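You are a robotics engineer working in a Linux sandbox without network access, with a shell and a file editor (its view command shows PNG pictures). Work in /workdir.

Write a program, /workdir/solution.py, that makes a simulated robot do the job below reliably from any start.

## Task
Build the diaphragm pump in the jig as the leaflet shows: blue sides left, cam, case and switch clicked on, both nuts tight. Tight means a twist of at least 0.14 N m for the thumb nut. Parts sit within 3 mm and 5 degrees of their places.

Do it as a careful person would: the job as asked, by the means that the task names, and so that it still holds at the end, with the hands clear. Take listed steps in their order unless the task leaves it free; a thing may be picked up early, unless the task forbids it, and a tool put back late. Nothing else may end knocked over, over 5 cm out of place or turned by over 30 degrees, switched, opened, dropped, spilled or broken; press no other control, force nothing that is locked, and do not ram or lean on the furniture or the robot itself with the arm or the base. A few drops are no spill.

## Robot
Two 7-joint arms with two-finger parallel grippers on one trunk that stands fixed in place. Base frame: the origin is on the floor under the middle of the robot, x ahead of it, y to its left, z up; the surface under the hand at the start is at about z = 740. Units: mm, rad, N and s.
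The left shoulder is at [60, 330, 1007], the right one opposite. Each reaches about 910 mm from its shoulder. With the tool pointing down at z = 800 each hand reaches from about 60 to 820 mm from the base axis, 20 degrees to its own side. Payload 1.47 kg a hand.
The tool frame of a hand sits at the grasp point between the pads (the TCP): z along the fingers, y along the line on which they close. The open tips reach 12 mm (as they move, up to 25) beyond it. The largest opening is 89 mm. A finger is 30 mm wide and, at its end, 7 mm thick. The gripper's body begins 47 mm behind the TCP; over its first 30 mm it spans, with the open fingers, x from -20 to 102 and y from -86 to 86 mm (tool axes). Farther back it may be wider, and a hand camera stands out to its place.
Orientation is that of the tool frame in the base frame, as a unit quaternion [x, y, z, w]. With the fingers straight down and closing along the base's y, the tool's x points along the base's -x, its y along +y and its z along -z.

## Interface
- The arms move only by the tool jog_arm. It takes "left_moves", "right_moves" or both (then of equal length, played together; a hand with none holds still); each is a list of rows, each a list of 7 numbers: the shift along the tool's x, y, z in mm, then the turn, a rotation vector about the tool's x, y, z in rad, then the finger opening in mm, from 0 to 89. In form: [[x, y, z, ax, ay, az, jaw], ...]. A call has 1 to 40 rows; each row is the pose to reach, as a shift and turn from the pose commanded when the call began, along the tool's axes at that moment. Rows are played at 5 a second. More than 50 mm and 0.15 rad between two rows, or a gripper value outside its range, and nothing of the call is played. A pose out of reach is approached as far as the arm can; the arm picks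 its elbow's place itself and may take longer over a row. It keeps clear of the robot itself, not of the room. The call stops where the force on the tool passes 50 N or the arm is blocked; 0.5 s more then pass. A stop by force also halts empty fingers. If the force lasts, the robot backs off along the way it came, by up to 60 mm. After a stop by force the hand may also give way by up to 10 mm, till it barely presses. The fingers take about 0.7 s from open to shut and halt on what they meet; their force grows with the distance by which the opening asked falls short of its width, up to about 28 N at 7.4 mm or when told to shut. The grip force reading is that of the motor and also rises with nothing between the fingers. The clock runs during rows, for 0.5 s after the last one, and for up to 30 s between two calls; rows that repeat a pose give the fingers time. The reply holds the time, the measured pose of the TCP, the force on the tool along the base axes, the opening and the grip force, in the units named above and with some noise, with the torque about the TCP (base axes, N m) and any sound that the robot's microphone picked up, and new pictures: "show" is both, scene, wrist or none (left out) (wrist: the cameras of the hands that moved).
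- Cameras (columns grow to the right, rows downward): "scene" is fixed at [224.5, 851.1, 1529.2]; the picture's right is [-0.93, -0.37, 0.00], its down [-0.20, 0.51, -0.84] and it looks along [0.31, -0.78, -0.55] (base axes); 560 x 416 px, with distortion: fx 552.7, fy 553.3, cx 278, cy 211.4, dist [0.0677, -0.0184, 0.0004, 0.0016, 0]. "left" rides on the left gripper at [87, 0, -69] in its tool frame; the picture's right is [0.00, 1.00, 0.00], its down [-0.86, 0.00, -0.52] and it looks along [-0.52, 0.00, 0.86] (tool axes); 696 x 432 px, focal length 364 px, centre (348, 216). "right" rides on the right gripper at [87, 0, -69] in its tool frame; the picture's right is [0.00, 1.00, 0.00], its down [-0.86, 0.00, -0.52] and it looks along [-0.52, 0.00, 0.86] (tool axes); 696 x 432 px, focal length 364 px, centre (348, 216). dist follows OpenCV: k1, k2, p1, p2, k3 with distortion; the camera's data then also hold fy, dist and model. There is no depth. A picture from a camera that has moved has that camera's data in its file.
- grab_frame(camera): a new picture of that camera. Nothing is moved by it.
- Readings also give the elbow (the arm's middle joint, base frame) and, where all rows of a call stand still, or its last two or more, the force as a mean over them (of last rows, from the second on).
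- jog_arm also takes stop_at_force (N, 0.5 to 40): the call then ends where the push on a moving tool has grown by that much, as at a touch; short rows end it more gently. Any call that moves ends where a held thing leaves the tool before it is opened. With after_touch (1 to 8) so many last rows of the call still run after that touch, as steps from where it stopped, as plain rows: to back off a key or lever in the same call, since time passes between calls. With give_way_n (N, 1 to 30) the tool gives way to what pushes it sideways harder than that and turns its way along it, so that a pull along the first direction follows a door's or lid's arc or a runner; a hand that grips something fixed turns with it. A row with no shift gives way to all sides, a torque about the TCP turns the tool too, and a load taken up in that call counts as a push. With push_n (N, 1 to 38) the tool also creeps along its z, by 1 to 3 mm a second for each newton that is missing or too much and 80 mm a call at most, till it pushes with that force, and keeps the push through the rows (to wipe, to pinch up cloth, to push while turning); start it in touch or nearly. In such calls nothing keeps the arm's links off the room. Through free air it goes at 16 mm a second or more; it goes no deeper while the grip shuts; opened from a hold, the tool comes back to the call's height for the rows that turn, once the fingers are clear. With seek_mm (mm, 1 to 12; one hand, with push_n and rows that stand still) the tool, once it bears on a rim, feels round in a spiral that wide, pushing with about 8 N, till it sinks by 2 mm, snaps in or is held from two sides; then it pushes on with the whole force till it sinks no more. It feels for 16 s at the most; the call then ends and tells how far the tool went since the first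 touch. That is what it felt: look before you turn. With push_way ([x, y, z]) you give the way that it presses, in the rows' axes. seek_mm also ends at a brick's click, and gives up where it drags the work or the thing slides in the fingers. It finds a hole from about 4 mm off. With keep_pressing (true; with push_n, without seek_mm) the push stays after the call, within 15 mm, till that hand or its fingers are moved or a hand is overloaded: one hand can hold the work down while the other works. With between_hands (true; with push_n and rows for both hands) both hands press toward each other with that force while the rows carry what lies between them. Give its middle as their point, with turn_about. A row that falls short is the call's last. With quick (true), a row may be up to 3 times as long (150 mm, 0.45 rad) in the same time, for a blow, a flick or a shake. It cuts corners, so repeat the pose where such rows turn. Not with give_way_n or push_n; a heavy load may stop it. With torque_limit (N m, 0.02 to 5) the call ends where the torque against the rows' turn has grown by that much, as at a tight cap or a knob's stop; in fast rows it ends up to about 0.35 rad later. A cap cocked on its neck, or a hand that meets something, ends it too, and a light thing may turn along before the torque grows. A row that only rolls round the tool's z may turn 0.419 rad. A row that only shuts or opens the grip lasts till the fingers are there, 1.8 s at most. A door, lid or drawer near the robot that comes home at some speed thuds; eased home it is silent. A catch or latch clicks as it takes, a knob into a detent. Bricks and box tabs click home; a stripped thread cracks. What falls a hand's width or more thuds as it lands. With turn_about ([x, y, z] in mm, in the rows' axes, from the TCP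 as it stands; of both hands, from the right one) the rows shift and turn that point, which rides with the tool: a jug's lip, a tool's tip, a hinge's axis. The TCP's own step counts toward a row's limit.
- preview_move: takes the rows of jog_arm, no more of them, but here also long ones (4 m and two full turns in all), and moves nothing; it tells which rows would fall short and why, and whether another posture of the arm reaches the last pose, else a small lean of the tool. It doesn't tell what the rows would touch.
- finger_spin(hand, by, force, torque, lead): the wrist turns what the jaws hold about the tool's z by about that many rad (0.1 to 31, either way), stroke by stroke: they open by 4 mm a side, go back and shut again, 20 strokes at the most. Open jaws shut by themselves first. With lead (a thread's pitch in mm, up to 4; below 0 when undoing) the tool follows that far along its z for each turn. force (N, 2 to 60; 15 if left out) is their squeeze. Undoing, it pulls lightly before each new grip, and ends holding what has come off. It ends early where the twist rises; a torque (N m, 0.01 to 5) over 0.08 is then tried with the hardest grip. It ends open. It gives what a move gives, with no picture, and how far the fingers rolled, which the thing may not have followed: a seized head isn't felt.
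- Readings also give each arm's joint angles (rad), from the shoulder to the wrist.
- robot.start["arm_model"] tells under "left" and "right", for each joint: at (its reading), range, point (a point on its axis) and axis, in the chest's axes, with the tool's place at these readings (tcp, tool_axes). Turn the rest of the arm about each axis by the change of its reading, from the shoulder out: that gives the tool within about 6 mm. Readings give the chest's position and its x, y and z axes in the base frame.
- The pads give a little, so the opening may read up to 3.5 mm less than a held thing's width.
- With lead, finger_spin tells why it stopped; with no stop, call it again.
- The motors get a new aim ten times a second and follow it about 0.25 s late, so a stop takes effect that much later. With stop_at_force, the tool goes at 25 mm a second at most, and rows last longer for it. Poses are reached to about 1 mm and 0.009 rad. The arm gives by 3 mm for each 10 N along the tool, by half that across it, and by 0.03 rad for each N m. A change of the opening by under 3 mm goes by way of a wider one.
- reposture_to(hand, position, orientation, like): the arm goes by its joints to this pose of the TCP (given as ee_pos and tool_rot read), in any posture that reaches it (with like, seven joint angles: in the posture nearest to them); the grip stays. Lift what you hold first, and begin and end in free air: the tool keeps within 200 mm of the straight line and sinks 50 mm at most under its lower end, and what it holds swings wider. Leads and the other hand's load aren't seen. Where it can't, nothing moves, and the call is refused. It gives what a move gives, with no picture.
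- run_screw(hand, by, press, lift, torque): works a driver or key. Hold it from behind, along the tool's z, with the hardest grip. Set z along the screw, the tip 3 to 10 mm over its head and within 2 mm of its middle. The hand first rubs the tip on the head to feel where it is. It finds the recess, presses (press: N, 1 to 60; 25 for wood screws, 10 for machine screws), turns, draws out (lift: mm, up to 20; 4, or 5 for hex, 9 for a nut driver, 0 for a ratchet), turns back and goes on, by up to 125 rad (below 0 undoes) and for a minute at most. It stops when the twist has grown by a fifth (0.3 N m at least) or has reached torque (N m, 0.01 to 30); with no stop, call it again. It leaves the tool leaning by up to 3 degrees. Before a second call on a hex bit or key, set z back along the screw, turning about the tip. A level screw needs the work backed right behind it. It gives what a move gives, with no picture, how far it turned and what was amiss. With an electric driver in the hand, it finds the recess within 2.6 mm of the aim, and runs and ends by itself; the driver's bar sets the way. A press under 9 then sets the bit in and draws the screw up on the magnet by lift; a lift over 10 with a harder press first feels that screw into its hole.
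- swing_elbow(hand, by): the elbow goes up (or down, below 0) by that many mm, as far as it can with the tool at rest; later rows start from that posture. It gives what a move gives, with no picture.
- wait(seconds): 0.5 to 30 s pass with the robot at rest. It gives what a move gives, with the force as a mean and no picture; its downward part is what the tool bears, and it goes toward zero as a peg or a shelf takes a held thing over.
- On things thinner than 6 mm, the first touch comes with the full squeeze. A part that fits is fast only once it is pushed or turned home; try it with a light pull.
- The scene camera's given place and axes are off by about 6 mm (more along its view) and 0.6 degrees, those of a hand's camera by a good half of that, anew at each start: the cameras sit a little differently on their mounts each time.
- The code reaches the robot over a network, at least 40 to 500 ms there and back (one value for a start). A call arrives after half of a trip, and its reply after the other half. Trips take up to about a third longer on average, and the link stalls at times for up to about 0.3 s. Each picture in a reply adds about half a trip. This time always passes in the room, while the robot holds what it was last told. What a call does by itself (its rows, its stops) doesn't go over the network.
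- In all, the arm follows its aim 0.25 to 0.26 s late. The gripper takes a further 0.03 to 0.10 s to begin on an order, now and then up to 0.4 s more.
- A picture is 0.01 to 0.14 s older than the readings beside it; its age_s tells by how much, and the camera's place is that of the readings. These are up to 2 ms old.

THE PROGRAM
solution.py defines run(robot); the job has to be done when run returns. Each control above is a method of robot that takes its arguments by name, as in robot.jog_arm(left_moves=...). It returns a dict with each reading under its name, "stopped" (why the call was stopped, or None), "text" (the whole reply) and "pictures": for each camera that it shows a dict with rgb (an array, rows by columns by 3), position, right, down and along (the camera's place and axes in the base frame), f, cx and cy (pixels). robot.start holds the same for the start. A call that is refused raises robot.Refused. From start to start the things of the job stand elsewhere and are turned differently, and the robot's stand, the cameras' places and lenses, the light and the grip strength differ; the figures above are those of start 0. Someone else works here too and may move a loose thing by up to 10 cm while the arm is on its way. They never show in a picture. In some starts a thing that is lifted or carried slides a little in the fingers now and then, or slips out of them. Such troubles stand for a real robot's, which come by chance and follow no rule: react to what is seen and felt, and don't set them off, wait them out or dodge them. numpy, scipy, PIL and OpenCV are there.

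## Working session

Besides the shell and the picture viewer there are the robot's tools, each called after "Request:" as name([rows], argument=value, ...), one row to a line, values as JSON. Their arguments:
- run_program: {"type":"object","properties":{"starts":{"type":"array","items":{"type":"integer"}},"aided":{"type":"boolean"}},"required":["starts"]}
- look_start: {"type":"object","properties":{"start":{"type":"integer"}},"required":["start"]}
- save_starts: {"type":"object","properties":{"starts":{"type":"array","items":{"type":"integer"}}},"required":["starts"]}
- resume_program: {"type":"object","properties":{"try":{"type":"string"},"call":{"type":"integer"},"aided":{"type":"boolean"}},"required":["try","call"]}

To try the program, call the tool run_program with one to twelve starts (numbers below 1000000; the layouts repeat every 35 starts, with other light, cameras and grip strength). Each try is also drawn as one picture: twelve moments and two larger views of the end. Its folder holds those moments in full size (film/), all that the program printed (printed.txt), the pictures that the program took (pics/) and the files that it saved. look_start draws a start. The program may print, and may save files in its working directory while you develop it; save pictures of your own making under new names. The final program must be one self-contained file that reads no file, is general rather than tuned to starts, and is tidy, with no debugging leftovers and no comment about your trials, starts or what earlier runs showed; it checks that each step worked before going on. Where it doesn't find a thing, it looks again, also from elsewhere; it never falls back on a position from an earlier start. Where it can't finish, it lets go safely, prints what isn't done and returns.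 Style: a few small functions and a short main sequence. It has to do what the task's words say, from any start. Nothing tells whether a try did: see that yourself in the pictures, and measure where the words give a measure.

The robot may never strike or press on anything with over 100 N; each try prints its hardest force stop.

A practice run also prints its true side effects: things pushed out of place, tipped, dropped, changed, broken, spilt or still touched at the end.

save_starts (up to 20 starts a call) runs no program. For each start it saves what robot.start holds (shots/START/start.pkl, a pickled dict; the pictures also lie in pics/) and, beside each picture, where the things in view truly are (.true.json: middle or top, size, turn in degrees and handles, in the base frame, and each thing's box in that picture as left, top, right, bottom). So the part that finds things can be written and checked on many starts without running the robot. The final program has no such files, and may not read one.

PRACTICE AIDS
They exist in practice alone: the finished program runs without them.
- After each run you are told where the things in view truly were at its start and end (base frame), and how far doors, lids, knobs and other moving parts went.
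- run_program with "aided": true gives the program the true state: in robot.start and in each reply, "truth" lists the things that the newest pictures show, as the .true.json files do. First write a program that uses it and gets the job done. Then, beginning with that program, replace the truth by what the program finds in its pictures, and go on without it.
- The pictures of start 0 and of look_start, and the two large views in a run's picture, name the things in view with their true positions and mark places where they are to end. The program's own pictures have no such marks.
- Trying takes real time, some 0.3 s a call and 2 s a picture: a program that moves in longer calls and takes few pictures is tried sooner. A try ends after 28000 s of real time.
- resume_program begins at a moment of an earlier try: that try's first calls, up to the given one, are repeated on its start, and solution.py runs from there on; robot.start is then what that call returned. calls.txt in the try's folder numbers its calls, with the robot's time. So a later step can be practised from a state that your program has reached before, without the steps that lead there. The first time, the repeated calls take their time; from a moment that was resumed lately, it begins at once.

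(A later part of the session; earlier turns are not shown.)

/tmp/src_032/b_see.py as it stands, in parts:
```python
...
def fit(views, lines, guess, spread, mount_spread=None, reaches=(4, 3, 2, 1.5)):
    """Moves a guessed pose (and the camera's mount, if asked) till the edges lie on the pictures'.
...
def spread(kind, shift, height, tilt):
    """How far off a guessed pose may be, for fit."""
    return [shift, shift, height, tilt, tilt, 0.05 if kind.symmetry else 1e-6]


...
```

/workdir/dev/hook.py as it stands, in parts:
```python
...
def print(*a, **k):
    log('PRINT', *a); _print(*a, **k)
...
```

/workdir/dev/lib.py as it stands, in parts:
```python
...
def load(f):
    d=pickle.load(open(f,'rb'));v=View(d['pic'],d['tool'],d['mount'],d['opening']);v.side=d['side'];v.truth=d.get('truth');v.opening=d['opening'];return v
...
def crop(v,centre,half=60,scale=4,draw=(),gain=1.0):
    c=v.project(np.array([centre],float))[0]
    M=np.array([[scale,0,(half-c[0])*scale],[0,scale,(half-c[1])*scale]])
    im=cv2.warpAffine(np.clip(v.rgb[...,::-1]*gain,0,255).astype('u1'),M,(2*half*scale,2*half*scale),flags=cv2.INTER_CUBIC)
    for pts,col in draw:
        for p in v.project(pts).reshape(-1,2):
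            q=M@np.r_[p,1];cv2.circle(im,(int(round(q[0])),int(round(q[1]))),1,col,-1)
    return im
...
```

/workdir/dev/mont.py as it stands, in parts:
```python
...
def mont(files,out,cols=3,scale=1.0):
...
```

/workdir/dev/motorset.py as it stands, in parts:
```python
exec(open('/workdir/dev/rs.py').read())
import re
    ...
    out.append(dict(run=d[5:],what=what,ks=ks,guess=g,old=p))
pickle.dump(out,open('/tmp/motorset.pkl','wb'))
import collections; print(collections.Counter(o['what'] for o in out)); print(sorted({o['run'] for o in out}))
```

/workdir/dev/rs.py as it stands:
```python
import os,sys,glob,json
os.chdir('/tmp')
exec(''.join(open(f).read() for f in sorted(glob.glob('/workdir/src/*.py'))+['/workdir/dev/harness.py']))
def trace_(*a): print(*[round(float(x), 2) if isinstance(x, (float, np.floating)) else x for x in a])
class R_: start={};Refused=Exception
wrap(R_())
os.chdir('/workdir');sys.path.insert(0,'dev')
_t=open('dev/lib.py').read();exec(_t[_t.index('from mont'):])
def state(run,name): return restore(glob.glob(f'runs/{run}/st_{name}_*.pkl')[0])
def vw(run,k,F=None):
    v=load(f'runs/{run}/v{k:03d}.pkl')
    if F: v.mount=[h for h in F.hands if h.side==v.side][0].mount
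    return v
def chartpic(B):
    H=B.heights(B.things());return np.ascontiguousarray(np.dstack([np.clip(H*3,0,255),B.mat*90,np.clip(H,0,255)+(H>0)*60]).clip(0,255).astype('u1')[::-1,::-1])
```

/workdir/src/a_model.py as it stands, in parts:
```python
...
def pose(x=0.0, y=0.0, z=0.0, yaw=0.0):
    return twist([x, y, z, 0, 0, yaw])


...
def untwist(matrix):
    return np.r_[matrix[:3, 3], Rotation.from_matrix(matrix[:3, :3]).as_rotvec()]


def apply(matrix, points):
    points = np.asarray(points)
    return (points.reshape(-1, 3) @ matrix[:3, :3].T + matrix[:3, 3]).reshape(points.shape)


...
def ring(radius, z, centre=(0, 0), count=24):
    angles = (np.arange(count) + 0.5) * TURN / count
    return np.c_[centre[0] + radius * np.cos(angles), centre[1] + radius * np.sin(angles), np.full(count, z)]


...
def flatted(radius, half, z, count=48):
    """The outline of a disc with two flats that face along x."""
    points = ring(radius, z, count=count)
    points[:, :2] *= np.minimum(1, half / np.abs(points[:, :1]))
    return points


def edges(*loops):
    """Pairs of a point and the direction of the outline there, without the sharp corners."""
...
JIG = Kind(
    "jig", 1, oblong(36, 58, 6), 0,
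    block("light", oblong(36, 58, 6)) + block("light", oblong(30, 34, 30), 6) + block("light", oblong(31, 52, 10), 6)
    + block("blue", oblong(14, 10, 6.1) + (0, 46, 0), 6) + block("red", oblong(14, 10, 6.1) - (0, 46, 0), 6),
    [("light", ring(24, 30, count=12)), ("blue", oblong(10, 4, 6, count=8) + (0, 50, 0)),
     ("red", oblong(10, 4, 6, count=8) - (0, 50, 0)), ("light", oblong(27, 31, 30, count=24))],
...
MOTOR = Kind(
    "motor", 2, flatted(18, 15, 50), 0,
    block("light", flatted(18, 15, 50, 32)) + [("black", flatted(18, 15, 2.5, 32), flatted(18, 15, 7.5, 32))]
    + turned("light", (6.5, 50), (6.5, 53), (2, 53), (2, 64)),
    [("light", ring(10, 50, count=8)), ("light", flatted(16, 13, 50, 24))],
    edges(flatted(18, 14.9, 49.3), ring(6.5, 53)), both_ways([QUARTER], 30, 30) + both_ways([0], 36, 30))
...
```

```bash
cd /workdir; export OMP_NUM_THREADS=1 OPENBLAS_NUM_THREADS=1; cat > /tmp/a.py <<'E'
exec(open('/workdir/dev/rs.py').read())
S=pickle.load(open('/tmp/motorset.pkl','rb'))
T=[s for s in S if s['what']==sys.argv[1]]
E=edges(flatted(16.8,13.9,50),flatted(18,15,48.7),ring(6.5,52.9),ring(6.4,50),ring(1.3,63.6,count=12))
rng=np.random.default_rng(0)
par={'taken':(spread(MOTOR,1,0.2,0.005),(5,3,2,1.5),0.8),'hover':(spread(MOTOR,2,0.1,0.001),(6,4,3,2,1.5),1.5),'inspect':(spread(MOTOR,1.5,1.5,0.02),(8,6,4,3,2,1.5),1.0),'study':(spread(MOTOR,1.5,.1,0.001),(3,2,1.5),1.0)}[sys.argv[1]]
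R=[]
for s in T:
    vs=[vw(s['run'],k) for k in s['ks']]
    starts=[s['guess']]+[s['guess']@pose(*q) for q in ring(1.5*par[2],0,count=6)]
    fs=[fit(vs,E,g,par[0],reaches=par[1]) for g in starts]
    best=max(fs,key=lambda f:f[2])
    errs=[norm(untwist(inv(best[0])@f[0])[:3]) for f in fs]
    print(s['run'],'best',untwist(inv(s['guess'])@best[0]),'met %.2f'%best[2],'old off %.1f'%norm(untwist(inv(best[0])@s['old'])[:3]),np.round(errs,1),np.array([f[2] for f in fs]),flush=True)
E
python /tmp/a.py taken > /tmp/t1.txt & python /tmp/a.py inspect > /tmp/t2.txt; wait; cat /tmp/t1.txt /tmp/t2.txt | cut -c1-170
```

```text
023_start17 best [ 0.19 -0.18  0.26 -0.    0.    0.  ] met 0.58 old off 0.3 [0.1 0.1 0.1 0.  0.2 0.2 0.3] [0.56 0.55 0.58 0.58 0.57 0.55 0.57]
024_start0 best [-0.42  0.66  0.08  0.    0.    0.  ] met 0.51 old off 0.7 [0.1 0.2 0.2 0.  0.3 0.3 0.2] [0.48 0.48 0.42 0.51 0.5  0.48 0.47]
024_start13 best [ 0.17 -0.02  0.09  0.    0.    0.  ] met 0.60 old off 0.3 [0.1 0.2 0.1 0.1 0.  0.1 0.1] [0.52 0.52 0.56 0.58 0.6  0.56 0.56]
024_start17 best [-0.03  0.09  0.03 -0.    0.    0.  ] met 0.56 old off 0.4 [0.1 0.  0.2 0.2 0.2 0.2 0.1] [0.49 0.56 0.54 0.55 0.54 0.49 0.55]
024_start20 best [-0.    0.07 -0.02  0.    0.    0.  ] met 0.56 old off 0.5 [0.1 0.2 0.1 0.1 0.  0.1 0.2] [0.52 0.54 0.55 0.54 0.56 0.53 0.5 ]
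024_start3 best [-0.02  0.22  0.17  0.    0.    0.  ] met 0.59 old off 0.3 [0.  0.1 0.2 0.1 0.1 0.1 0.1] [0.59 0.57 0.53 0.54 0.52 0.55 0.54]
024_start3 best [-0.12 -0.15  0.17  0.   -0.    0.  ] met 0.61 old off 0.2 [0.1 0.  0.1 0.1 0.1 0.2 0.1] [0.51 0.61 0.58 0.54 0.57 0.58 0.58]
025_start1 best [-0.01 -0.86  0.09  0.   -0.    0.  ] met 0.62 old off 0.2 [0.2 0.3 1.3 0.2 0.2 0.  0.2] [0.6  0.61 0.12 0.58 0.61 0.62 0.57]
025_start2 best [-0.3   0.27  0.21  0.   -0.   -0.  ] met 0.45 old off 0.4 [0.1 0.1 0.2 0.1 0.  0.1 0.1] [0.38 0.42 0.42 0.44 0.45 0.41 0.42]
025_start20 best [0.55 0.55 0.16 0.   0.   0.  ] met 0.59 old off 0.3 [0.1 0.2 0.2 0.2 0.1 0.1 0. ] [0.49 0.5  0.52 0.5  0.56 0.5  0.59]
025_start26 best [ 0.64 -0.24  0.02  0.    0.   -0.  ] met 0.72 old off 0.4 [0.1 0.1 0.2 0.1 0.  0.1 0.1] [0.67 0.64 0.64 0.67 0.72 0.65 0.66]
025_start26 best [-0.24  0.4   0.26  0.    0.    0.  ] met 0.66 old off 0.5 [0.  0.1 0.1 0.1 0.1 0.2 0.1] [0.66 0.66 0.63 0.64 0.62 0.63 0.63]
025_start27 best [ 0.06  0.51  0.09  0.    0.   -0.  ] met 0.63 old off 0.3 [0.1 0.1 0.1 0.  0.1 0.1 0.1] [0.58 0.56 0.57 0.63 0.58 0.5  0.55]
025_start34 best [ 0.39  0.43  0.23  0.   -0.   -0.  ] met 0.59 old off 0.5 [0.1 0.2 0.2 0.2 0.1 0.  0. ] [0.56 0.49 0.48 0.57 0.55 0.53 0.59]
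025_start34 best [-0.53  0.28  0.2   0.   -0.   -0.  ] met 0.64 old off 0.3 [0.1 0.  0.  0.1 0.1 0.2 0.2] [0.61 0.64 0.61 0.62 0.58 0.6  0.62]
025_start4 best [-0.24  0.49  0.04 -0.   -0.    0.  ] met 0.43 old off 0.4 [0.  0.  0.1 0.1 0.2 2.4 0.2] [0.43 0.41 0.38 0.37 0.37 0.18 0.33]
025_start4 best [ 0.11 -0.75  0.07 -0.    0.    0.  ] met 0.50 old off 0.5 [0.1 0.2 0.2 0.2 0.  0.1 0.2] [0.48 0.42 0.48 0.48 0.5  0.42 0.47]
025_start5 best [0.23 0.45 0.24 0.   0.   0.  ] met 0.59 old off 0.3 [0.2 0.2 0.2 0.3 0.1 0.  0. ] [0.52 0.5  0.5  0.55 0.56 0.59 0.53]
025_start7 best [ 0.06  0.2  -0.01 -0.    0.    0.  ] met 0.75 old off 0.3 [0.1 0.2 0.1 0.1 0.  0.1 0.1] [0.7  0.68 0.68 0.75 0.75 0.66 0.68]
025_start7 best [ 0.4  -0.17  0.01 -0.   -0.   -0.05] met 0.62 old off 0.3 [0.2 0.  0.1 0.2 0.3 0.2 0. ] [0.57 0.62 0.6  0.61 0.59 0.62 0.61]
025_start7 best [-0.2  -0.24  0.22  0.   -0.    0.  ] met 0.67 old off 0.4 [0.  0.1 0.1 0.1 0.  0.1 0.1] [0.67 0.63 0.64 0.64 0.6  0.61 0.61]
025_start8 best [ 0.59  0.19 -0.1   0.   -0.   -0.03] met 0.36 old off 0.3 [0.3 0.  0.3 0.4 0.4 0.2 0.1] [0.32 0.36 0.34 0.31 0.36 0.34 0.32]
025_start8 best [-0.21 -0.02  0.11  0.    0.   -0.  ] met 0.66 old off 0.5 [0.1 0.1 0.2 0.1 0.  0.1 0.1] [0.57 0.55 0.62 0.59 0.66 0.57 0.62]
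025_start9 best [-0.44  0.1   0.11  0.   -0.    0.  ] met 0.56 old off 0.5 [0.  0.1 0.1 0.1 0.1 0.1 0.1] [0.56 0.51 0.56 0.55 0.56 0.54 0.55]
030_start12 best [-0.2  -0.25 -0.04 -0.   -0.    0.  ] met 0.63 old off 0.6 [0.1 0.2 0.2 0.2 0.1 0.  0. ] [0.57 0.59 0.59 0.59 0.6  0.63 0.58]
031_start0 best [-0.03 -0.7  -0.06 -0.   -0.    0.  ] met 0.54 old off 0.4 [0.  0.1 0.1 0.1 0.1 0.1 0. ] [0.46 0.48 0.52 0.39 0.48 0.49 0.54]
031_start10 best [ 0.18  0.4   0.21 -0.   -0.    0.  ] met 0.58 old off 0.3 [0.  0.3 0.4 0.4 0.2 0.1 0.1] [0.58 0.5  0.53 0.48 0.52 0.56 0.48]
031_start11 best [-0.15  1.07  0.32  0.01  0.   -0.  ] met 0.65 old off 0.6 [0.2 0.1 0.  0.1 0.3 0.2 0.2] [0.59 0.64 0.65 0.55 0.63 0.35 0.56]
031_start11 best [-0.01  1.01  0.23  0.    0.    0.  ] met 0.60 old off 0.5 [0.2 0.1 0.  0.2 0.3 2.  0.3] [0.58 0.57 0.6  0.57 0.58 0.25 0.56]
031_start12 best [ 0.31 -0.49  0.02  0.    0.   -0.  ] met 0.48 old off 0.2 [0.  0.2 0.3 0.2 0.1 0.2 0.1] [0.48 0.37 0.39 0.41 0.42 0.44 0.48]
031_start13 best [-0.49  0.67  0.21 -0.   -0.   -0.  ] met 0.60 old off 0.2 [0.  0.2 0.2 0.1 0.  0.  0.1] [0.58 0.58 0.56 0.57 0.6  0.54 0.59]
031_start14 best [-0.03 -0.08 -0.09 -0.   -0.    0.  ] met 0.53 old off 0.5 [0.2 0.1 0.3 0.3 0.4 0.1 0. ] [0.46 0.47 0.5  0.51 0.5  0.48 0.53]
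031_start15 best [-0.15 -0.13  0.04  0.   -0.   -0.  ] met 0.56 old off 0.4 [0.  0.  0.1 0.2 0.2 0.1 0. ] [0.47 0.56 0.52 0.54 0.51 0.54 0.54]
031_start16 best [-0.52 -0.15 -0.1  -0.   -0.   -0.02] met 0.52 old off 0.4 [0.2 0.2 0.3 0.3 0.3 0.1 0. ] [0.51 0.5  0.51 0.46 0.5  0.49 0.52]
031_start16 best [-0.08 -0.41  0.08 -0.   -0.    0.  ] met 0.70 old off 0.5 [0.2 0.3 0.2 0.2 0.1 0.  0.1] [0.62 0.69 0.62 0.66 0.65 0.7  0.7 ]
031_start17 best [-0.02 -0.27  0.19 -0.    0.    0.  ] met 0.59 old off 0.2 [0.1 0.1 0.1 0.  0.1 0.2 0.1] [0.49 0.5  0.58 0.59 0.52 0.52 0.53]
031_start18 best [-0.43 -0.05 -0.02  0.   -0.    0.  ] met 0.46 old off 0.5 [0.  0.2 0.2 0.2 0.  0.  0.1] [0.4  0.37 0.32 0.41 0.37 0.46 0.37]
031_start19 best [0.67 0.45 0.18 0.   0.   0.  ] met 0.58 old off 0.1 [0.1 0.1 0.2 0.2 0.1 0.1 0. ] [0.53 0.56 0.55 0.54 0.55 0.56 0.58]
031_start3 best [ 0.48 -0.97 -0.32  0.   -0.    0.06] met 0.62 old off 0.6 [0.1 0.  2.7 0.2 0.2 0.2 0.1] [0.55 0.62 0.25 0.5  0.55 0.5  0.54]
032_start16 best [-0.29 -0.63  0.04  0.   -0.   -0.05] met 0.54 old off 0.2 [0.1 0.4 0.2 0.  0.1 0.3 0.3] [0.47 0.46 0.51 0.54 0.48 0.45 0.45]
032_start16 best [-0.39 -0.   -0.    0.   -0.   -0.  ] met 0.74 old off 0.5 [0.  0.1 0.2 0.2 0.1 0.1 0.1] [0.74 0.57 0.7  0.66 0.69 0.67 0.67]
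032_start21 best [ 0.37 -0.47  0.35 -0.   -0.01  0.01] met 0.50 old off 0.4 [0.5 0.4 0.5 0.6 0.6 0.4 0. ] [0.46 0.49 0.48 0.5  0.45 0.44 0.5 ]
032_start21 best [-0.4  -0.27  0.34 -0.   -0.    0.  ] met 0.60 old off 0.2 [0.2 0.1 0.  0.1 0.2 0.2 0.1] [0.58 0.58 0.6  0.55 0.54 0.6  0.6 ]
032_start22 best [-0.09  0.71  0.09  0.   -0.   -0.  ] met 0.54 old off 0.6 [0.2 0.1 0.  0.2 0.3 0.4 0.2] [0.45 0.53 0.54 0.51 0.5  0.46 0.46]
032_start23 best [-0.08  0.07 -0.2   0.    0.   -0.  ] met 0.37 old off 0.6 [0.2 0.3 0.4 0.3 0.2 0.  0.2] [0.35 0.32 0.35 0.33 0.3  0.37 0.31]
032_start24 best [ 0.27 -0.46  0.21 -0.   -0.    0.  ] met 0.67 old off 0.4 [0.  0.1 0.1 0.1 0.1 0.1 0.1] [0.67 0.57 0.59 0.61 0.64 0.59 0.58]
032_start24 best [-0.24 -0.11  0.18  0.   -0.    0.  ] met 0.50 old off 0.2 [0.1 0.2 0.2 0.3 0.1 0.1 0. ] [0.46 0.46 0.49 0.4  0.44 0.48 0.5 ]
032_start25 best [ 0.59 -0.98 -0.16  0.   -0.    0.03] met 0.45 old off 0.7 [0.1 0.2 3.  1.1 0.3 0.1 0. ] [0.43 0.34 0.28 0.25 0.4  0.38 0.45]
032_start28 best [-0.25  0.26  0.02 -0.   -0.    0.  ] met 0.65 old off 0.3 [0.1 0.  0.1 0.1 0.1 0.1 0.1] [0.63 0.65 0.61 0.62 0.61 0.61 0.65]
032_start29 best [-0.15  0.13  0.06  0.    0.    0.  ] met 0.62 old off 0.4 [0.2 0.2 0.1 0.  0.2 0.2 0.2] [0.59 0.55 0.56 0.62 0.51 0.53 0.52]
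032_start30 best [ 0.55  0.24 -0.11 -0.    0.   -0.02] met 0.45 old off 0.5 [0.  0.1 0.2 0.1 0.1 0.1 0.1] [0.45 0.42 0.44 0.37 0.44 0.38 0.4 ]
032_start31 best [-0.21  0.09  0.09  0.    0.    0.  ] met 0.52 old off 0.2 [0.1 0.1 0.2 0.1 0.  0.2 0.1] [0.51 0.5  0.47 0.47 0.52 0.48 0.5 ]
032_start32 best [-0.11 -0.12  0.07  0.   -0.    0.  ] met 0.60 old off 0.2 [0.1 0.1 0.2 0.1 0.1 0.1 0. ] [0.58 0.52 0.49 0.55 0.58 0.58 0.6 ]
032_start33 best [-0.06 -0.07  0.13 -0.   -0.    0.  ] met 0.47 old off 0.3 [0.1 0.  0.1 0.1 0.2 0.1 0.2] [0.45 0.47 0.46 0.4  0.42 0.45 0.42]
023_start17 best [-1.29 -1.09  0.54 -0.02  0.02 -0.01] met 0.58 old off 1.5 [0.3 0.2 0.3 0.  0.  0.1 0.2] [0.53 0.52 0.55 0.54 0.58 0.54 0.55]
024_start0 best [ 0.41  0.79 -0.41  0.   -0.01  0.  ] met 0.52 old off 1.0 [0.3 0.2 0.3 0.3 0.4 0.6 0. ] [0.5  0.47 0.48 0.47 0.48 0.47 0.52]
024_start13 best [ 0.5   0.29 -0.57  0.01 -0.    0.  ] met 0.64 old off 0.8 [0.1 0.2 0.  0.1 0.3 0.1 0.1] [0.61 0.6  0.64 0.6  0.59 0.61 0.61]
024_start17 best [-0.04 -1.57 -0.29 -0.03  0.01 -0.01] met 0.56 old off 1.8 [0.1 0.3 0.2 0.3 0.2 0.  0.1] [0.56 0.56 0.53 0.54 0.53 0.56 0.54]
024_start20 best [ 0.29 -0.39 -0.87  0.01 -0.01  0.  ] met 0.56 old off 1.8 [0.1 0.  0.1 0.1 0.1 0.1 0.2] [0.55 0.56 0.53 0.53 0.55 0.53 0.55]
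024_start3 best [ 0.7   0.69 -0.48  0.   -0.    0.  ] met 0.62 old off 0.7 [0.2 0.2 0.2 0.4 0.1 0.  0.1] [0.57 0.61 0.6  0.59 0.57 0.62 0.58]
025_start1 best [ 0.11  0.42 -0.48 -0.   -0.01  0.01] met 0.62 old off 0.9 [0.  0.1 0.1 0.2 0.1 0.1 0.1] [0.62 0.61 0.58 0.57 0.6  0.59 0.61]
025_start2 best [ 0.79  0.12 -0.24 -0.   -0.01  0.  ] met 0.46 old off 0.7 [0.1 0.  0.2 0.2 0.2 0.1 0.3] [0.44 0.46 0.45 0.42 0.46 0.43 0.45]
025_start20 best [ 0.37 -0.03 -0.87  0.   -0.01 -0.  ] met 0.57 old off 1.5 [0.2 0.3 0.2 0.4 0.1 0.  0.1] [0.51 0.57 0.53 0.56 0.52 0.57 0.55]
025_start26 best [ 0.79  0.49 -0.05  0.   -0.01 -0.01] met 0.59 old off 1.1 [0.2 0.  0.1 0.3 0.3 0.3 0.3] [0.57 0.59 0.57 0.56 0.58 0.57 0.57]
025_start27 best [ 0.04  0.18  0.   -0.    0.01  0.01] met 0.70 old off 0.6 [0.1 0.2 0.2 0.2 0.1 0.1 0. ] [0.68 0.69 0.67 0.68 0.66 0.68 0.7 ]
025_start4 best [ 0.85 -0.39 -0.82 -0.   -0.01 -0.06] met 0.41 old off 1.3 [0.4 0.5 0.5 0.9 0.  0.2 0.4] [0.4  0.37 0.38 0.38 0.41 0.4  0.37]
025_start5 best [ 0.22  0.66 -0.21  0.01 -0.   -0.  ] met 0.60 old off 0.9 [0.2 0.  0.  0.3 0.2 0.3 0.2] [0.57 0.58 0.6  0.56 0.53 0.58 0.56]
025_start7 best [ 0.76  0.19 -0.28  0.   -0.01  0.  ] met 0.62 old off 0.8 [0.2 0.  0.1 0.3 0.1 0.3 0.2] [0.61 0.62 0.61 0.58 0.59 0.61 0.59]
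025_start8 best [ 0.21  0.51 -0.11  0.   -0.   -0.01] met 0.61 old off 1.0 [0.1 0.  0.1 0.1 0.1 0.  0. ] [0.59 0.61 0.59 0.6  0.58 0.57 0.59]
025_start9 best [ 0.31  0.8  -0.51  0.   -0.01 -0.  ] met 0.56 old off 1.2 [0.1 0.  0.1 0.1 0.1 0.  0.2] [0.56 0.54 0.56 0.56 0.53 0.56 0.56]
030_start12 best [ 0.16 -0.21 -0.77 -0.   -0.   -0.  ] met 0.60 old off 0.8 [0.1 0.1 0.  0.1 0.1 0.1 0.2] [0.6  0.58 0.6  0.58 0.6  0.58 0.59]
031_start0 best [ 0.39  0.1  -0.91 -0.01 -0.01 -0.  ] met 0.51 old off 0.8 [0.3 0.1 0.3 0.2 0.3 0.  0.1] [0.48 0.48 0.51 0.46 0.49 0.51 0.5 ]
031_start10 best [ 0.73  0.19 -0.14 -0.   -0.01 -0.01] met 0.57 old off 0.5 [0.  0.1 0.1 0.2 0.2 0.  0. ] [0.54 0.55 0.55 0.56 0.53 0.56 0.57]
031_start11 best [-0.81 -0.64  0.7  -0.01  0.01 -0.01] met 0.65 old off 0.7 [0.  0.3 0.1 0.1 0.2 0.  0.2] [0.61 0.62 0.61 0.65 0.62 0.65 0.62]
031_start12 best [-0.02 -0.16 -0.68 -0.   -0.    0.  ] met 0.44 old off 1.0 [0.2 0.7 0.4 0.3 0.3 0.  0.2] [0.43 0.42 0.4  0.42 0.4  0.44 0.43]
031_start13 best [ 0.23 -0.43  0.16 -0.    0.    0.  ] met 0.64 old off 0.7 [0.1 0.1 0.1 0.2 0.1 0.1 0. ] [0.58 0.62 0.6  0.62 0.55 0.61 0.64]
031_start14 best [ 0.65  0.73 -0.63  0.   -0.01  0.01] met 0.52 old off 0.7 [0.1 0.1 0.1 0.  0.1 0.1 0.1] [0.49 0.49 0.47 0.52 0.52 0.51 0.47]
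031_start15 best [ 0.08  0.29 -0.45 -0.   -0.01 -0.01] met 0.56 old off 0.8 [0.3 0.2 0.5 0.3 0.  0.  0. ] [0.55 0.53 0.52 0.53 0.56 0.54 0.55]
031_start16 best [-0.48 -0.22 -0.49  0.   -0.   -0.  ] met 0.65 old off 0.9 [0.3 0.3 0.  0.2 0.4 0.4 0.2] [0.62 0.62 0.65 0.64 0.64 0.62 0.62]
031_start17 best [-0.54 -0.86  0.09 -0.01  0.02  0.01] met 0.60 old off 1.1 [0.2 0.3 0.4 0.4 0.2 0.  0.1] [0.58 0.58 0.57 0.56 0.55 0.6  0.55]
031_start18 best [-0.02 -0.34 -0.48 -0.   -0.01  0.01] met 0.44 old off 0.9 [1.  1.9 2.4 0.2 0.1 0.  0.7] [0.32 0.3  0.35 0.39 0.4  0.44 0.34]
031_start19 best [ 0.34  0.13 -0.37  0.   -0.01 -0.01] met 0.58 old off 0.6 [0.1 0.1 0.  0.2 0.1 0.2 0.2] [0.54 0.54 0.58 0.56 0.55 0.55 0.56]
031_start3 best [ 0.58  0.49 -1.25  0.   -0.    0.01] met 0.66 old off 0.9 [0.2 0.1 0.  0.2 0.3 0.3 0.2] [0.64 0.64 0.66 0.63 0.66 0.63 0.64]
032_start16 best [-0.52 -0.43 -0.24 -0.01  0.    0.01] met 0.57 old off 1.0 [0.4 0.  0.2 0.2 0.7 0.1 0. ] [0.56 0.56 0.52 0.55 0.56 0.55 0.57]
032_start21 best [-0.47 -0.2   0.58 -0.02  0.01  0.01] met 0.64 old off 1.1 [0.1 0.2 0.  0.2 0.2 0.3 0.2] [0.64 0.6  0.64 0.6  0.59 0.59 0.59]
032_start22 best [ 0.62 -0.77  0.21 -0.01 -0.01 -0.01] met 0.62 old off 1.2 [0.1 0.2 0.3 0.2 0.  0.1 0.1] [0.58 0.59 0.61 0.61 0.62 0.61 0.62]
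032_start24 best [-0.17  1.45  0.32  0.02 -0.01 -0.  ] met 0.52 old off 1.5 [0.4 0.  0.3 0.2 0.4 0.3 0.5] [0.48 0.52 0.5  0.49 0.5  0.48 0.46]
032_start25 best [-0.27  1.06 -3.57  0.01  0.01  0.01] met 0.57 old off 1.0 [0.2 0.1 0.  0.1 0.2 0.3 0.2] [0.53 0.54 0.57 0.53 0.52 0.53 0.54]
032_start25 best [ 0.8   0.99 -3.74  0.01 -0.01  0.06] met 0.56 old off 1.3 [0.9 1.  0.8 0.  0.4 1.2 1.2] [0.46 0.49 0.47 0.56 0.49 0.5  0.52]
032_start28 best [ 0.19  0.41  0.2  -0.    0.    0.  ] met 0.65 old off 0.8 [0.1 0.  0.  0.2 0.2 0.1 0.2] [0.61 0.62 0.65 0.58 0.6  0.61 0.64]
032_start29 best [ 0.78  0.7  -0.26  0.01 -0.01 -0.  ] met 0.56 old off 1.2 [0.  0.2 0.  0.1 0.1 0.1 0.1] [0.56 0.55 0.55 0.54 0.53 0.55 0.53]
032_start30 best [ 0.81  0.25 -0.53 -0.   -0.01  0.02] met 0.48 old off 0.8 [0.2 0.3 1.1 1.3 0.  0.1 0.1] [0.47 0.46 0.42 0.42 0.48 0.44 0.47]
032_start31 best [-0.47  1.01 -1.34  0.01 -0.    0.  ] met 0.57 old off 1.2 [0.  0.3 0.2 0.1 0.  0.3 0.2] [0.57 0.55 0.54 0.54 0.57 0.55 0.57]
032_start32 best [-0.53  0.37 -0.71  0.    0.   -0.  ] met 0.63 old off 0.8 [0.1 0.1 0.  0.1 0.4 0.2 0.1] [0.61 0.59 0.63 0.59 0.59 0.63 0.58]
032_start33 best [-0.18 -0.15  0.14  0.   -0.01 -0.01] met 0.49 old off 0.9 [0.1 0.2 0.3 0.2 0.3 0.2 0. ] [0.48 0.47 0.41 0.46 0.45 0.48 0.49]
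```

```bash
cd /workdir; grep -H "calibrate" runs/03[12]*/log.txt | sed 's/runs.//; s/.log.txt:\[[0-9]*\] calibrate//' | cut -c1-170
```

```text
031_start0 right [660.08 -24.83 739.13  -0.    -0.    -0.  ] [ 2.71 -0.13 -0.71 -6.77  2.19  3.02] 0.61
031_start0 left [660.02 -24.86 739.02  -0.    -0.     0.  ] [ 2.23  2.3   5.6  -1.92  0.34 -4.92] 0.58
031_start10 right [610.01 125.07 740.02   0.    -0.     0.  ] [-1.5   0.94 -4.35 -0.11 -1.95 -0.18] 0.61
031_start10 left [610.05 125.06 739.87   0.    -0.    -0.  ] [ 1.81 -1.65  8.18  2.51 -3.8  -0.14] 0.66
031_start11 right [660.28 -24.7  739.93   0.    -0.     0.  ] [ 1.34  1.8  -2.72  2.59 -5.44  0.13] 0.69
031_start11 left [660.12 -24.66 740.32   0.    -0.     0.01] [ 0.27  0.65 -0.26  0.2   1.62 -2.21] 0.67
031_start12 right [610.24 -24.81 739.89   0.    -0.     0.  ] [-1.4   2.89 -2.89  5.88  2.46  6.16] 0.62
031_start12 left [610.18 -24.99 739.25  -0.    -0.     0.  ] [ 3.18 -4.37  9.21  1.23  7.74  1.96] 0.48
031_start13 right [659.8   25.35 740.18   0.    -0.    -0.  ] [-0.59 -0.94 -2.76  1.27 -5.2   2.92] 0.62
031_start13 left [659.82  25.37 739.93   0.    -0.     0.  ] [-0.23  0.43  0.66 -2.42  5.97 -5.57] 0.66
031_start14 right [659.82  25.14 739.93   0.    -0.    -0.01] [-2.62  0.71 -2.27  1.61  1.8   6.06] 0.59
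031_start14 left [659.88  25.11 739.36  -0.    -0.     0.  ] [-2.78 -0.06 -1.96 -1.12  0.42 -0.91] 0.59
031_start15 right [610.19  25.47 739.24   0.    -0.     0.  ] [ 0.63 -3.05 -1.02 -2.84 -0.65  2.55] 0.65
031_start15 left [610.21  25.26 739.77  -0.    -0.     0.  ] [ 1.78  0.21 -1.95 -0.89  3.86 -4.03] 0.61
031_start16 right [659.99 -24.82 739.42   0.    -0.    -0.  ] [ -1.89   1.09   0.83 -11.12  -2.24   2.61] 0.68
031_start16 left [659.91 -24.89 740.19   0.    -0.     0.  ] [ 1.47  1.23 -7.41 -1.87 10.08 -2.11] 0.65
031_start17 right [609.95  25.4  739.73   0.    -0.     0.  ] [-0.67  0.69  8.91  1.16 -0.71 -3.11] 0.62
031_start17 left [609.9   25.27 739.77   0.    -0.     0.  ] [-0.04  0.05  0.89 -3.26 -4.76  8.52] 0.63
031_start18 right [610.13 -74.86 739.57  -0.    -0.     0.  ] [ 1.29  1.46  1.5  -6.41 -4.9   1.04] 0.62
031_start18 left [610.17 -74.9  739.4   -0.    -0.     0.  ] [-0.52 -0.48  3.27  0.07 -3.61  4.11] 0.43
031_start19 right [609.89 125.04 740.55  -0.    -0.     0.  ] [-1.69  0.07 -2.67 -0.24 -3.18 -6.9 ] 0.66
031_start19 left [609.97 125.13 739.96   0.    -0.     0.  ] [ 0.84 -4.98 -0.38 -6.87  2.45  3.36] 0.65
031_start3 right [610.11  25.07 739.86  -0.    -0.     0.01] [ 2.53 -0.31  1.77 -4.08  5.39 -3.63] 0.65
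031_start3 left [610.32  25.05 738.93  -0.    -0.     0.  ] [-2.2  -3.    0.91 -2.88  4.32 -2.44] 0.62
032_start16 right [659.96 -24.8  739.35   0.    -0.     0.  ] [-2.6   1.61  0.8  -8.31  1.03  0.08] 0.67
032_start16 left [659.95 -24.84 740.07   0.    -0.     0.  ] [ 1.6   1.45 -7.21 -0.65 10.08 -3.22] 0.64
032_start21 right [659.95 -24.63 740.02   0.    -0.     0.  ] [-2.45 -2.17  4.28  0.49 -6.31 -1.21] 0.68
032_start21 left [659.94 -24.72 738.76   0.    -0.     0.  ] [ 1.46 -1.3   4.77 -7.27  3.47 -2.11] 0.62
032_start22 right [609.94 125.24 739.85   0.    -0.     0.  ] [-0.08  0.94  1.21  2.06 -0.92  0.17] 0.52
032_start22 left [609.89 125.2  740.29   0.    -0.    -0.  ] [ 2.09 -0.48 -0.84  0.57 -2.37 -2.32] 0.65
032_start23 right [659.79  25.2  739.07   0.    -0.    -0.  ] [-1.04 -0.57 -1.27 -2.36 -2.32  5.81] 0.44
032_start23 left [659.87  25.34 739.85   0.    -0.     0.  ] [ 2.61  0.42  5.85 -5.76  2.15  2.93] 0.67
032_start24 right [609.97  74.83 740.16   0.    -0.    -0.  ] [-1.56  1.5   0.05 -5.03  0.56  3.97] 0.65
032_start24 left [609.97  75.02 740.18  -0.    -0.     0.  ] [ 1.25 -0.69  8.22  5.65  3.27 -2.28] 0.62
032_start25 right [609.86  25.29 739.65   0.    -0.    -0.  ] [-2.45  3.17  1.19 -6.66 -1.98  2.61] 0.59
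032_start25 left [610.58  24.87 737.76   0.    -0.    -0.  ] [-2.79  0.05  7.15 -9.49 -3.19  3.66] 0.42
032_start28 right [610.37  75.34 739.02   0.    -0.01   0.  ] [ 4.41  1.7  -0.98  0.24  6.85  0.93] 0.47
032_start28 left [610.46  75.35 739.81   0.    -0.     0.01] [-3.75 -0.13 -1.34  3.44  7.33 -4.97] 0.66
032_start29 right [660.17 -24.59 740.47   0.    -0.    -0.  ] [ 2.14 -0.06  3.92  8.15 -1.17 -4.09] 0.62
032_start29 left [660.42 -24.58 739.72   0.    -0.     0.  ] [-2.52 -4.03 -3.18 -2.43  2.04 -6.92] 0.64
032_start30 right [660.35  75.12 739.59   0.    -0.01   0.  ] [ 3.53 -1.82  0.18  0.56 -3.43  1.93] 0.62
032_start30 left [660.44  74.98 738.93  -0.    -0.01   0.01] [-2.34  1.37 -3.82  2.65  8.64 -2.72] 0.51
032_start31 right [610.05 124.98 739.82   0.    -0.     0.  ] [-0.72  4.4  -0.57  6.47  4.26  1.01] 0.62
032_start31 left [609.97 125.01 739.54  -0.    -0.     0.01] [ 0.7  -4.1   5.25 -5.91  4.61  0.04] 0.58
032_start32 right [610.12  24.96 739.43   0.    -0.    -0.  ] [ 1.52 -1.99 -6.5   1.45 -1.63 -2.31] 0.52
032_start32 left [610.04  24.92 739.77   0.    -0.     0.  ] [-0.45 -3.05  2.    0.43 -2.13 -0.87] 0.63
032_start33 right [609.76 -74.68 739.93   0.    -0.    -0.  ] [-2.66  3.22 -1.7   0.43 -3.18  2.39] 0.5
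032_start33 left [610.04 -74.58 739.44   0.    -0.     0.  ] [ 3.15  1.61  2.39 -4.57  1.72 -0.4 ] 0.55
```

```bash
cd /workdir; export OMP_NUM_THREADS=1 OPENBLAS_NUM_THREADS=1; cat > /tmp/a.py <<'E'
exec(open('/workdir/dev/rs.py').read())
run='032_start25'
F=state(run,'step0'); h=F.hands[0]
vs=[vw(run,k) for k in range(21,27)]
print([v.side for v in vs], untwist(inv(h.given_mount)@vs[0].mount))
guess=F.bench.jig
for sz in (1,0.3):
  for g in (guess,guess@pose(2,0),guess@pose(-2,0),guess@pose(0,2),guess@pose(0,-2)):
    jig, mount, met = fit(vs, JIG.edges, g, [8, 8, sz, 0.003, 0.003, 0.1], [4, 4, 4, 0.008, 0.008, 0.008], reaches=(12, 8, 6, 4, 3, 2, 1.5))
    print(sz,untwist(jig), untwist(inv(h.given_mount) @ mount) * (1, 1, 1, 1e3, 1e3, 1e3), met)
jig=pose(610.58,24.87,737.76)
ims=[]
for v in vs:
    v.mount=h.mount
    ims.append(crop(v,apply(jig,(0,0,20)),half=150,scale=2,draw=[(apply(jig,JIG.edges[:,0]),(0,0,255))]))
mont(ims,'/tmp/m.png',3,1.0)
E
python /tmp/a.py
```

```text
['left', 'left', 'left', 'left', 'left', 'left'] [ 0. -0.  0.  0.  0. -0.]
1 [609.94  25.24 739.5    0.    -0.     0.  ] [-3.04  2.54  5.76 -3.93 -0.27  0.23] 0.6596045197740112
1 [609.94  25.24 739.48   0.    -0.     0.  ] [-3.04  2.49  5.78 -4.11 -0.28  0.62] 0.66454802259887
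1 [609.94  25.25 739.49   0.    -0.     0.  ] [-3.04  2.52  5.77 -3.96 -0.27  0.8 ] 0.6610169491525424
1 [609.94  25.25 739.49   0.    -0.     0.  ] [-3.04  2.52  5.78 -3.96 -0.29  1.05] 0.6701977401129944
1 [609.94  25.23 739.49   0.    -0.     0.  ] [-3.03  2.52  5.77 -3.98 -0.32  0.21] 0.6638418079096046
0.3 [609.94  25.24 739.54   0.    -0.     0.  ] [-3.02  2.55  5.73 -3.96 -0.32  0.08] 0.6546610169491526
0.3 [609.94  25.25 739.55   0.    -0.     0.  ] [-3.04  2.54  5.72 -4.03 -0.25  0.56] 0.6652542372881356
0.3 [609.94  25.25 739.54   0.    -0.     0.  ] [-3.02  2.57  5.73 -3.88 -0.35  0.97] 0.6659604519774012
0.3 [609.94  25.25 739.55   0.    -0.     0.  ] [-3.02  2.54  5.73 -4.02 -0.34  0.73] 0.673728813559322
0.3 [609.94  25.25 739.55   0.    -0.     0.  ] [-3.03  2.54  5.74 -4.05 -0.3   0.93] 0.6758474576271186
```

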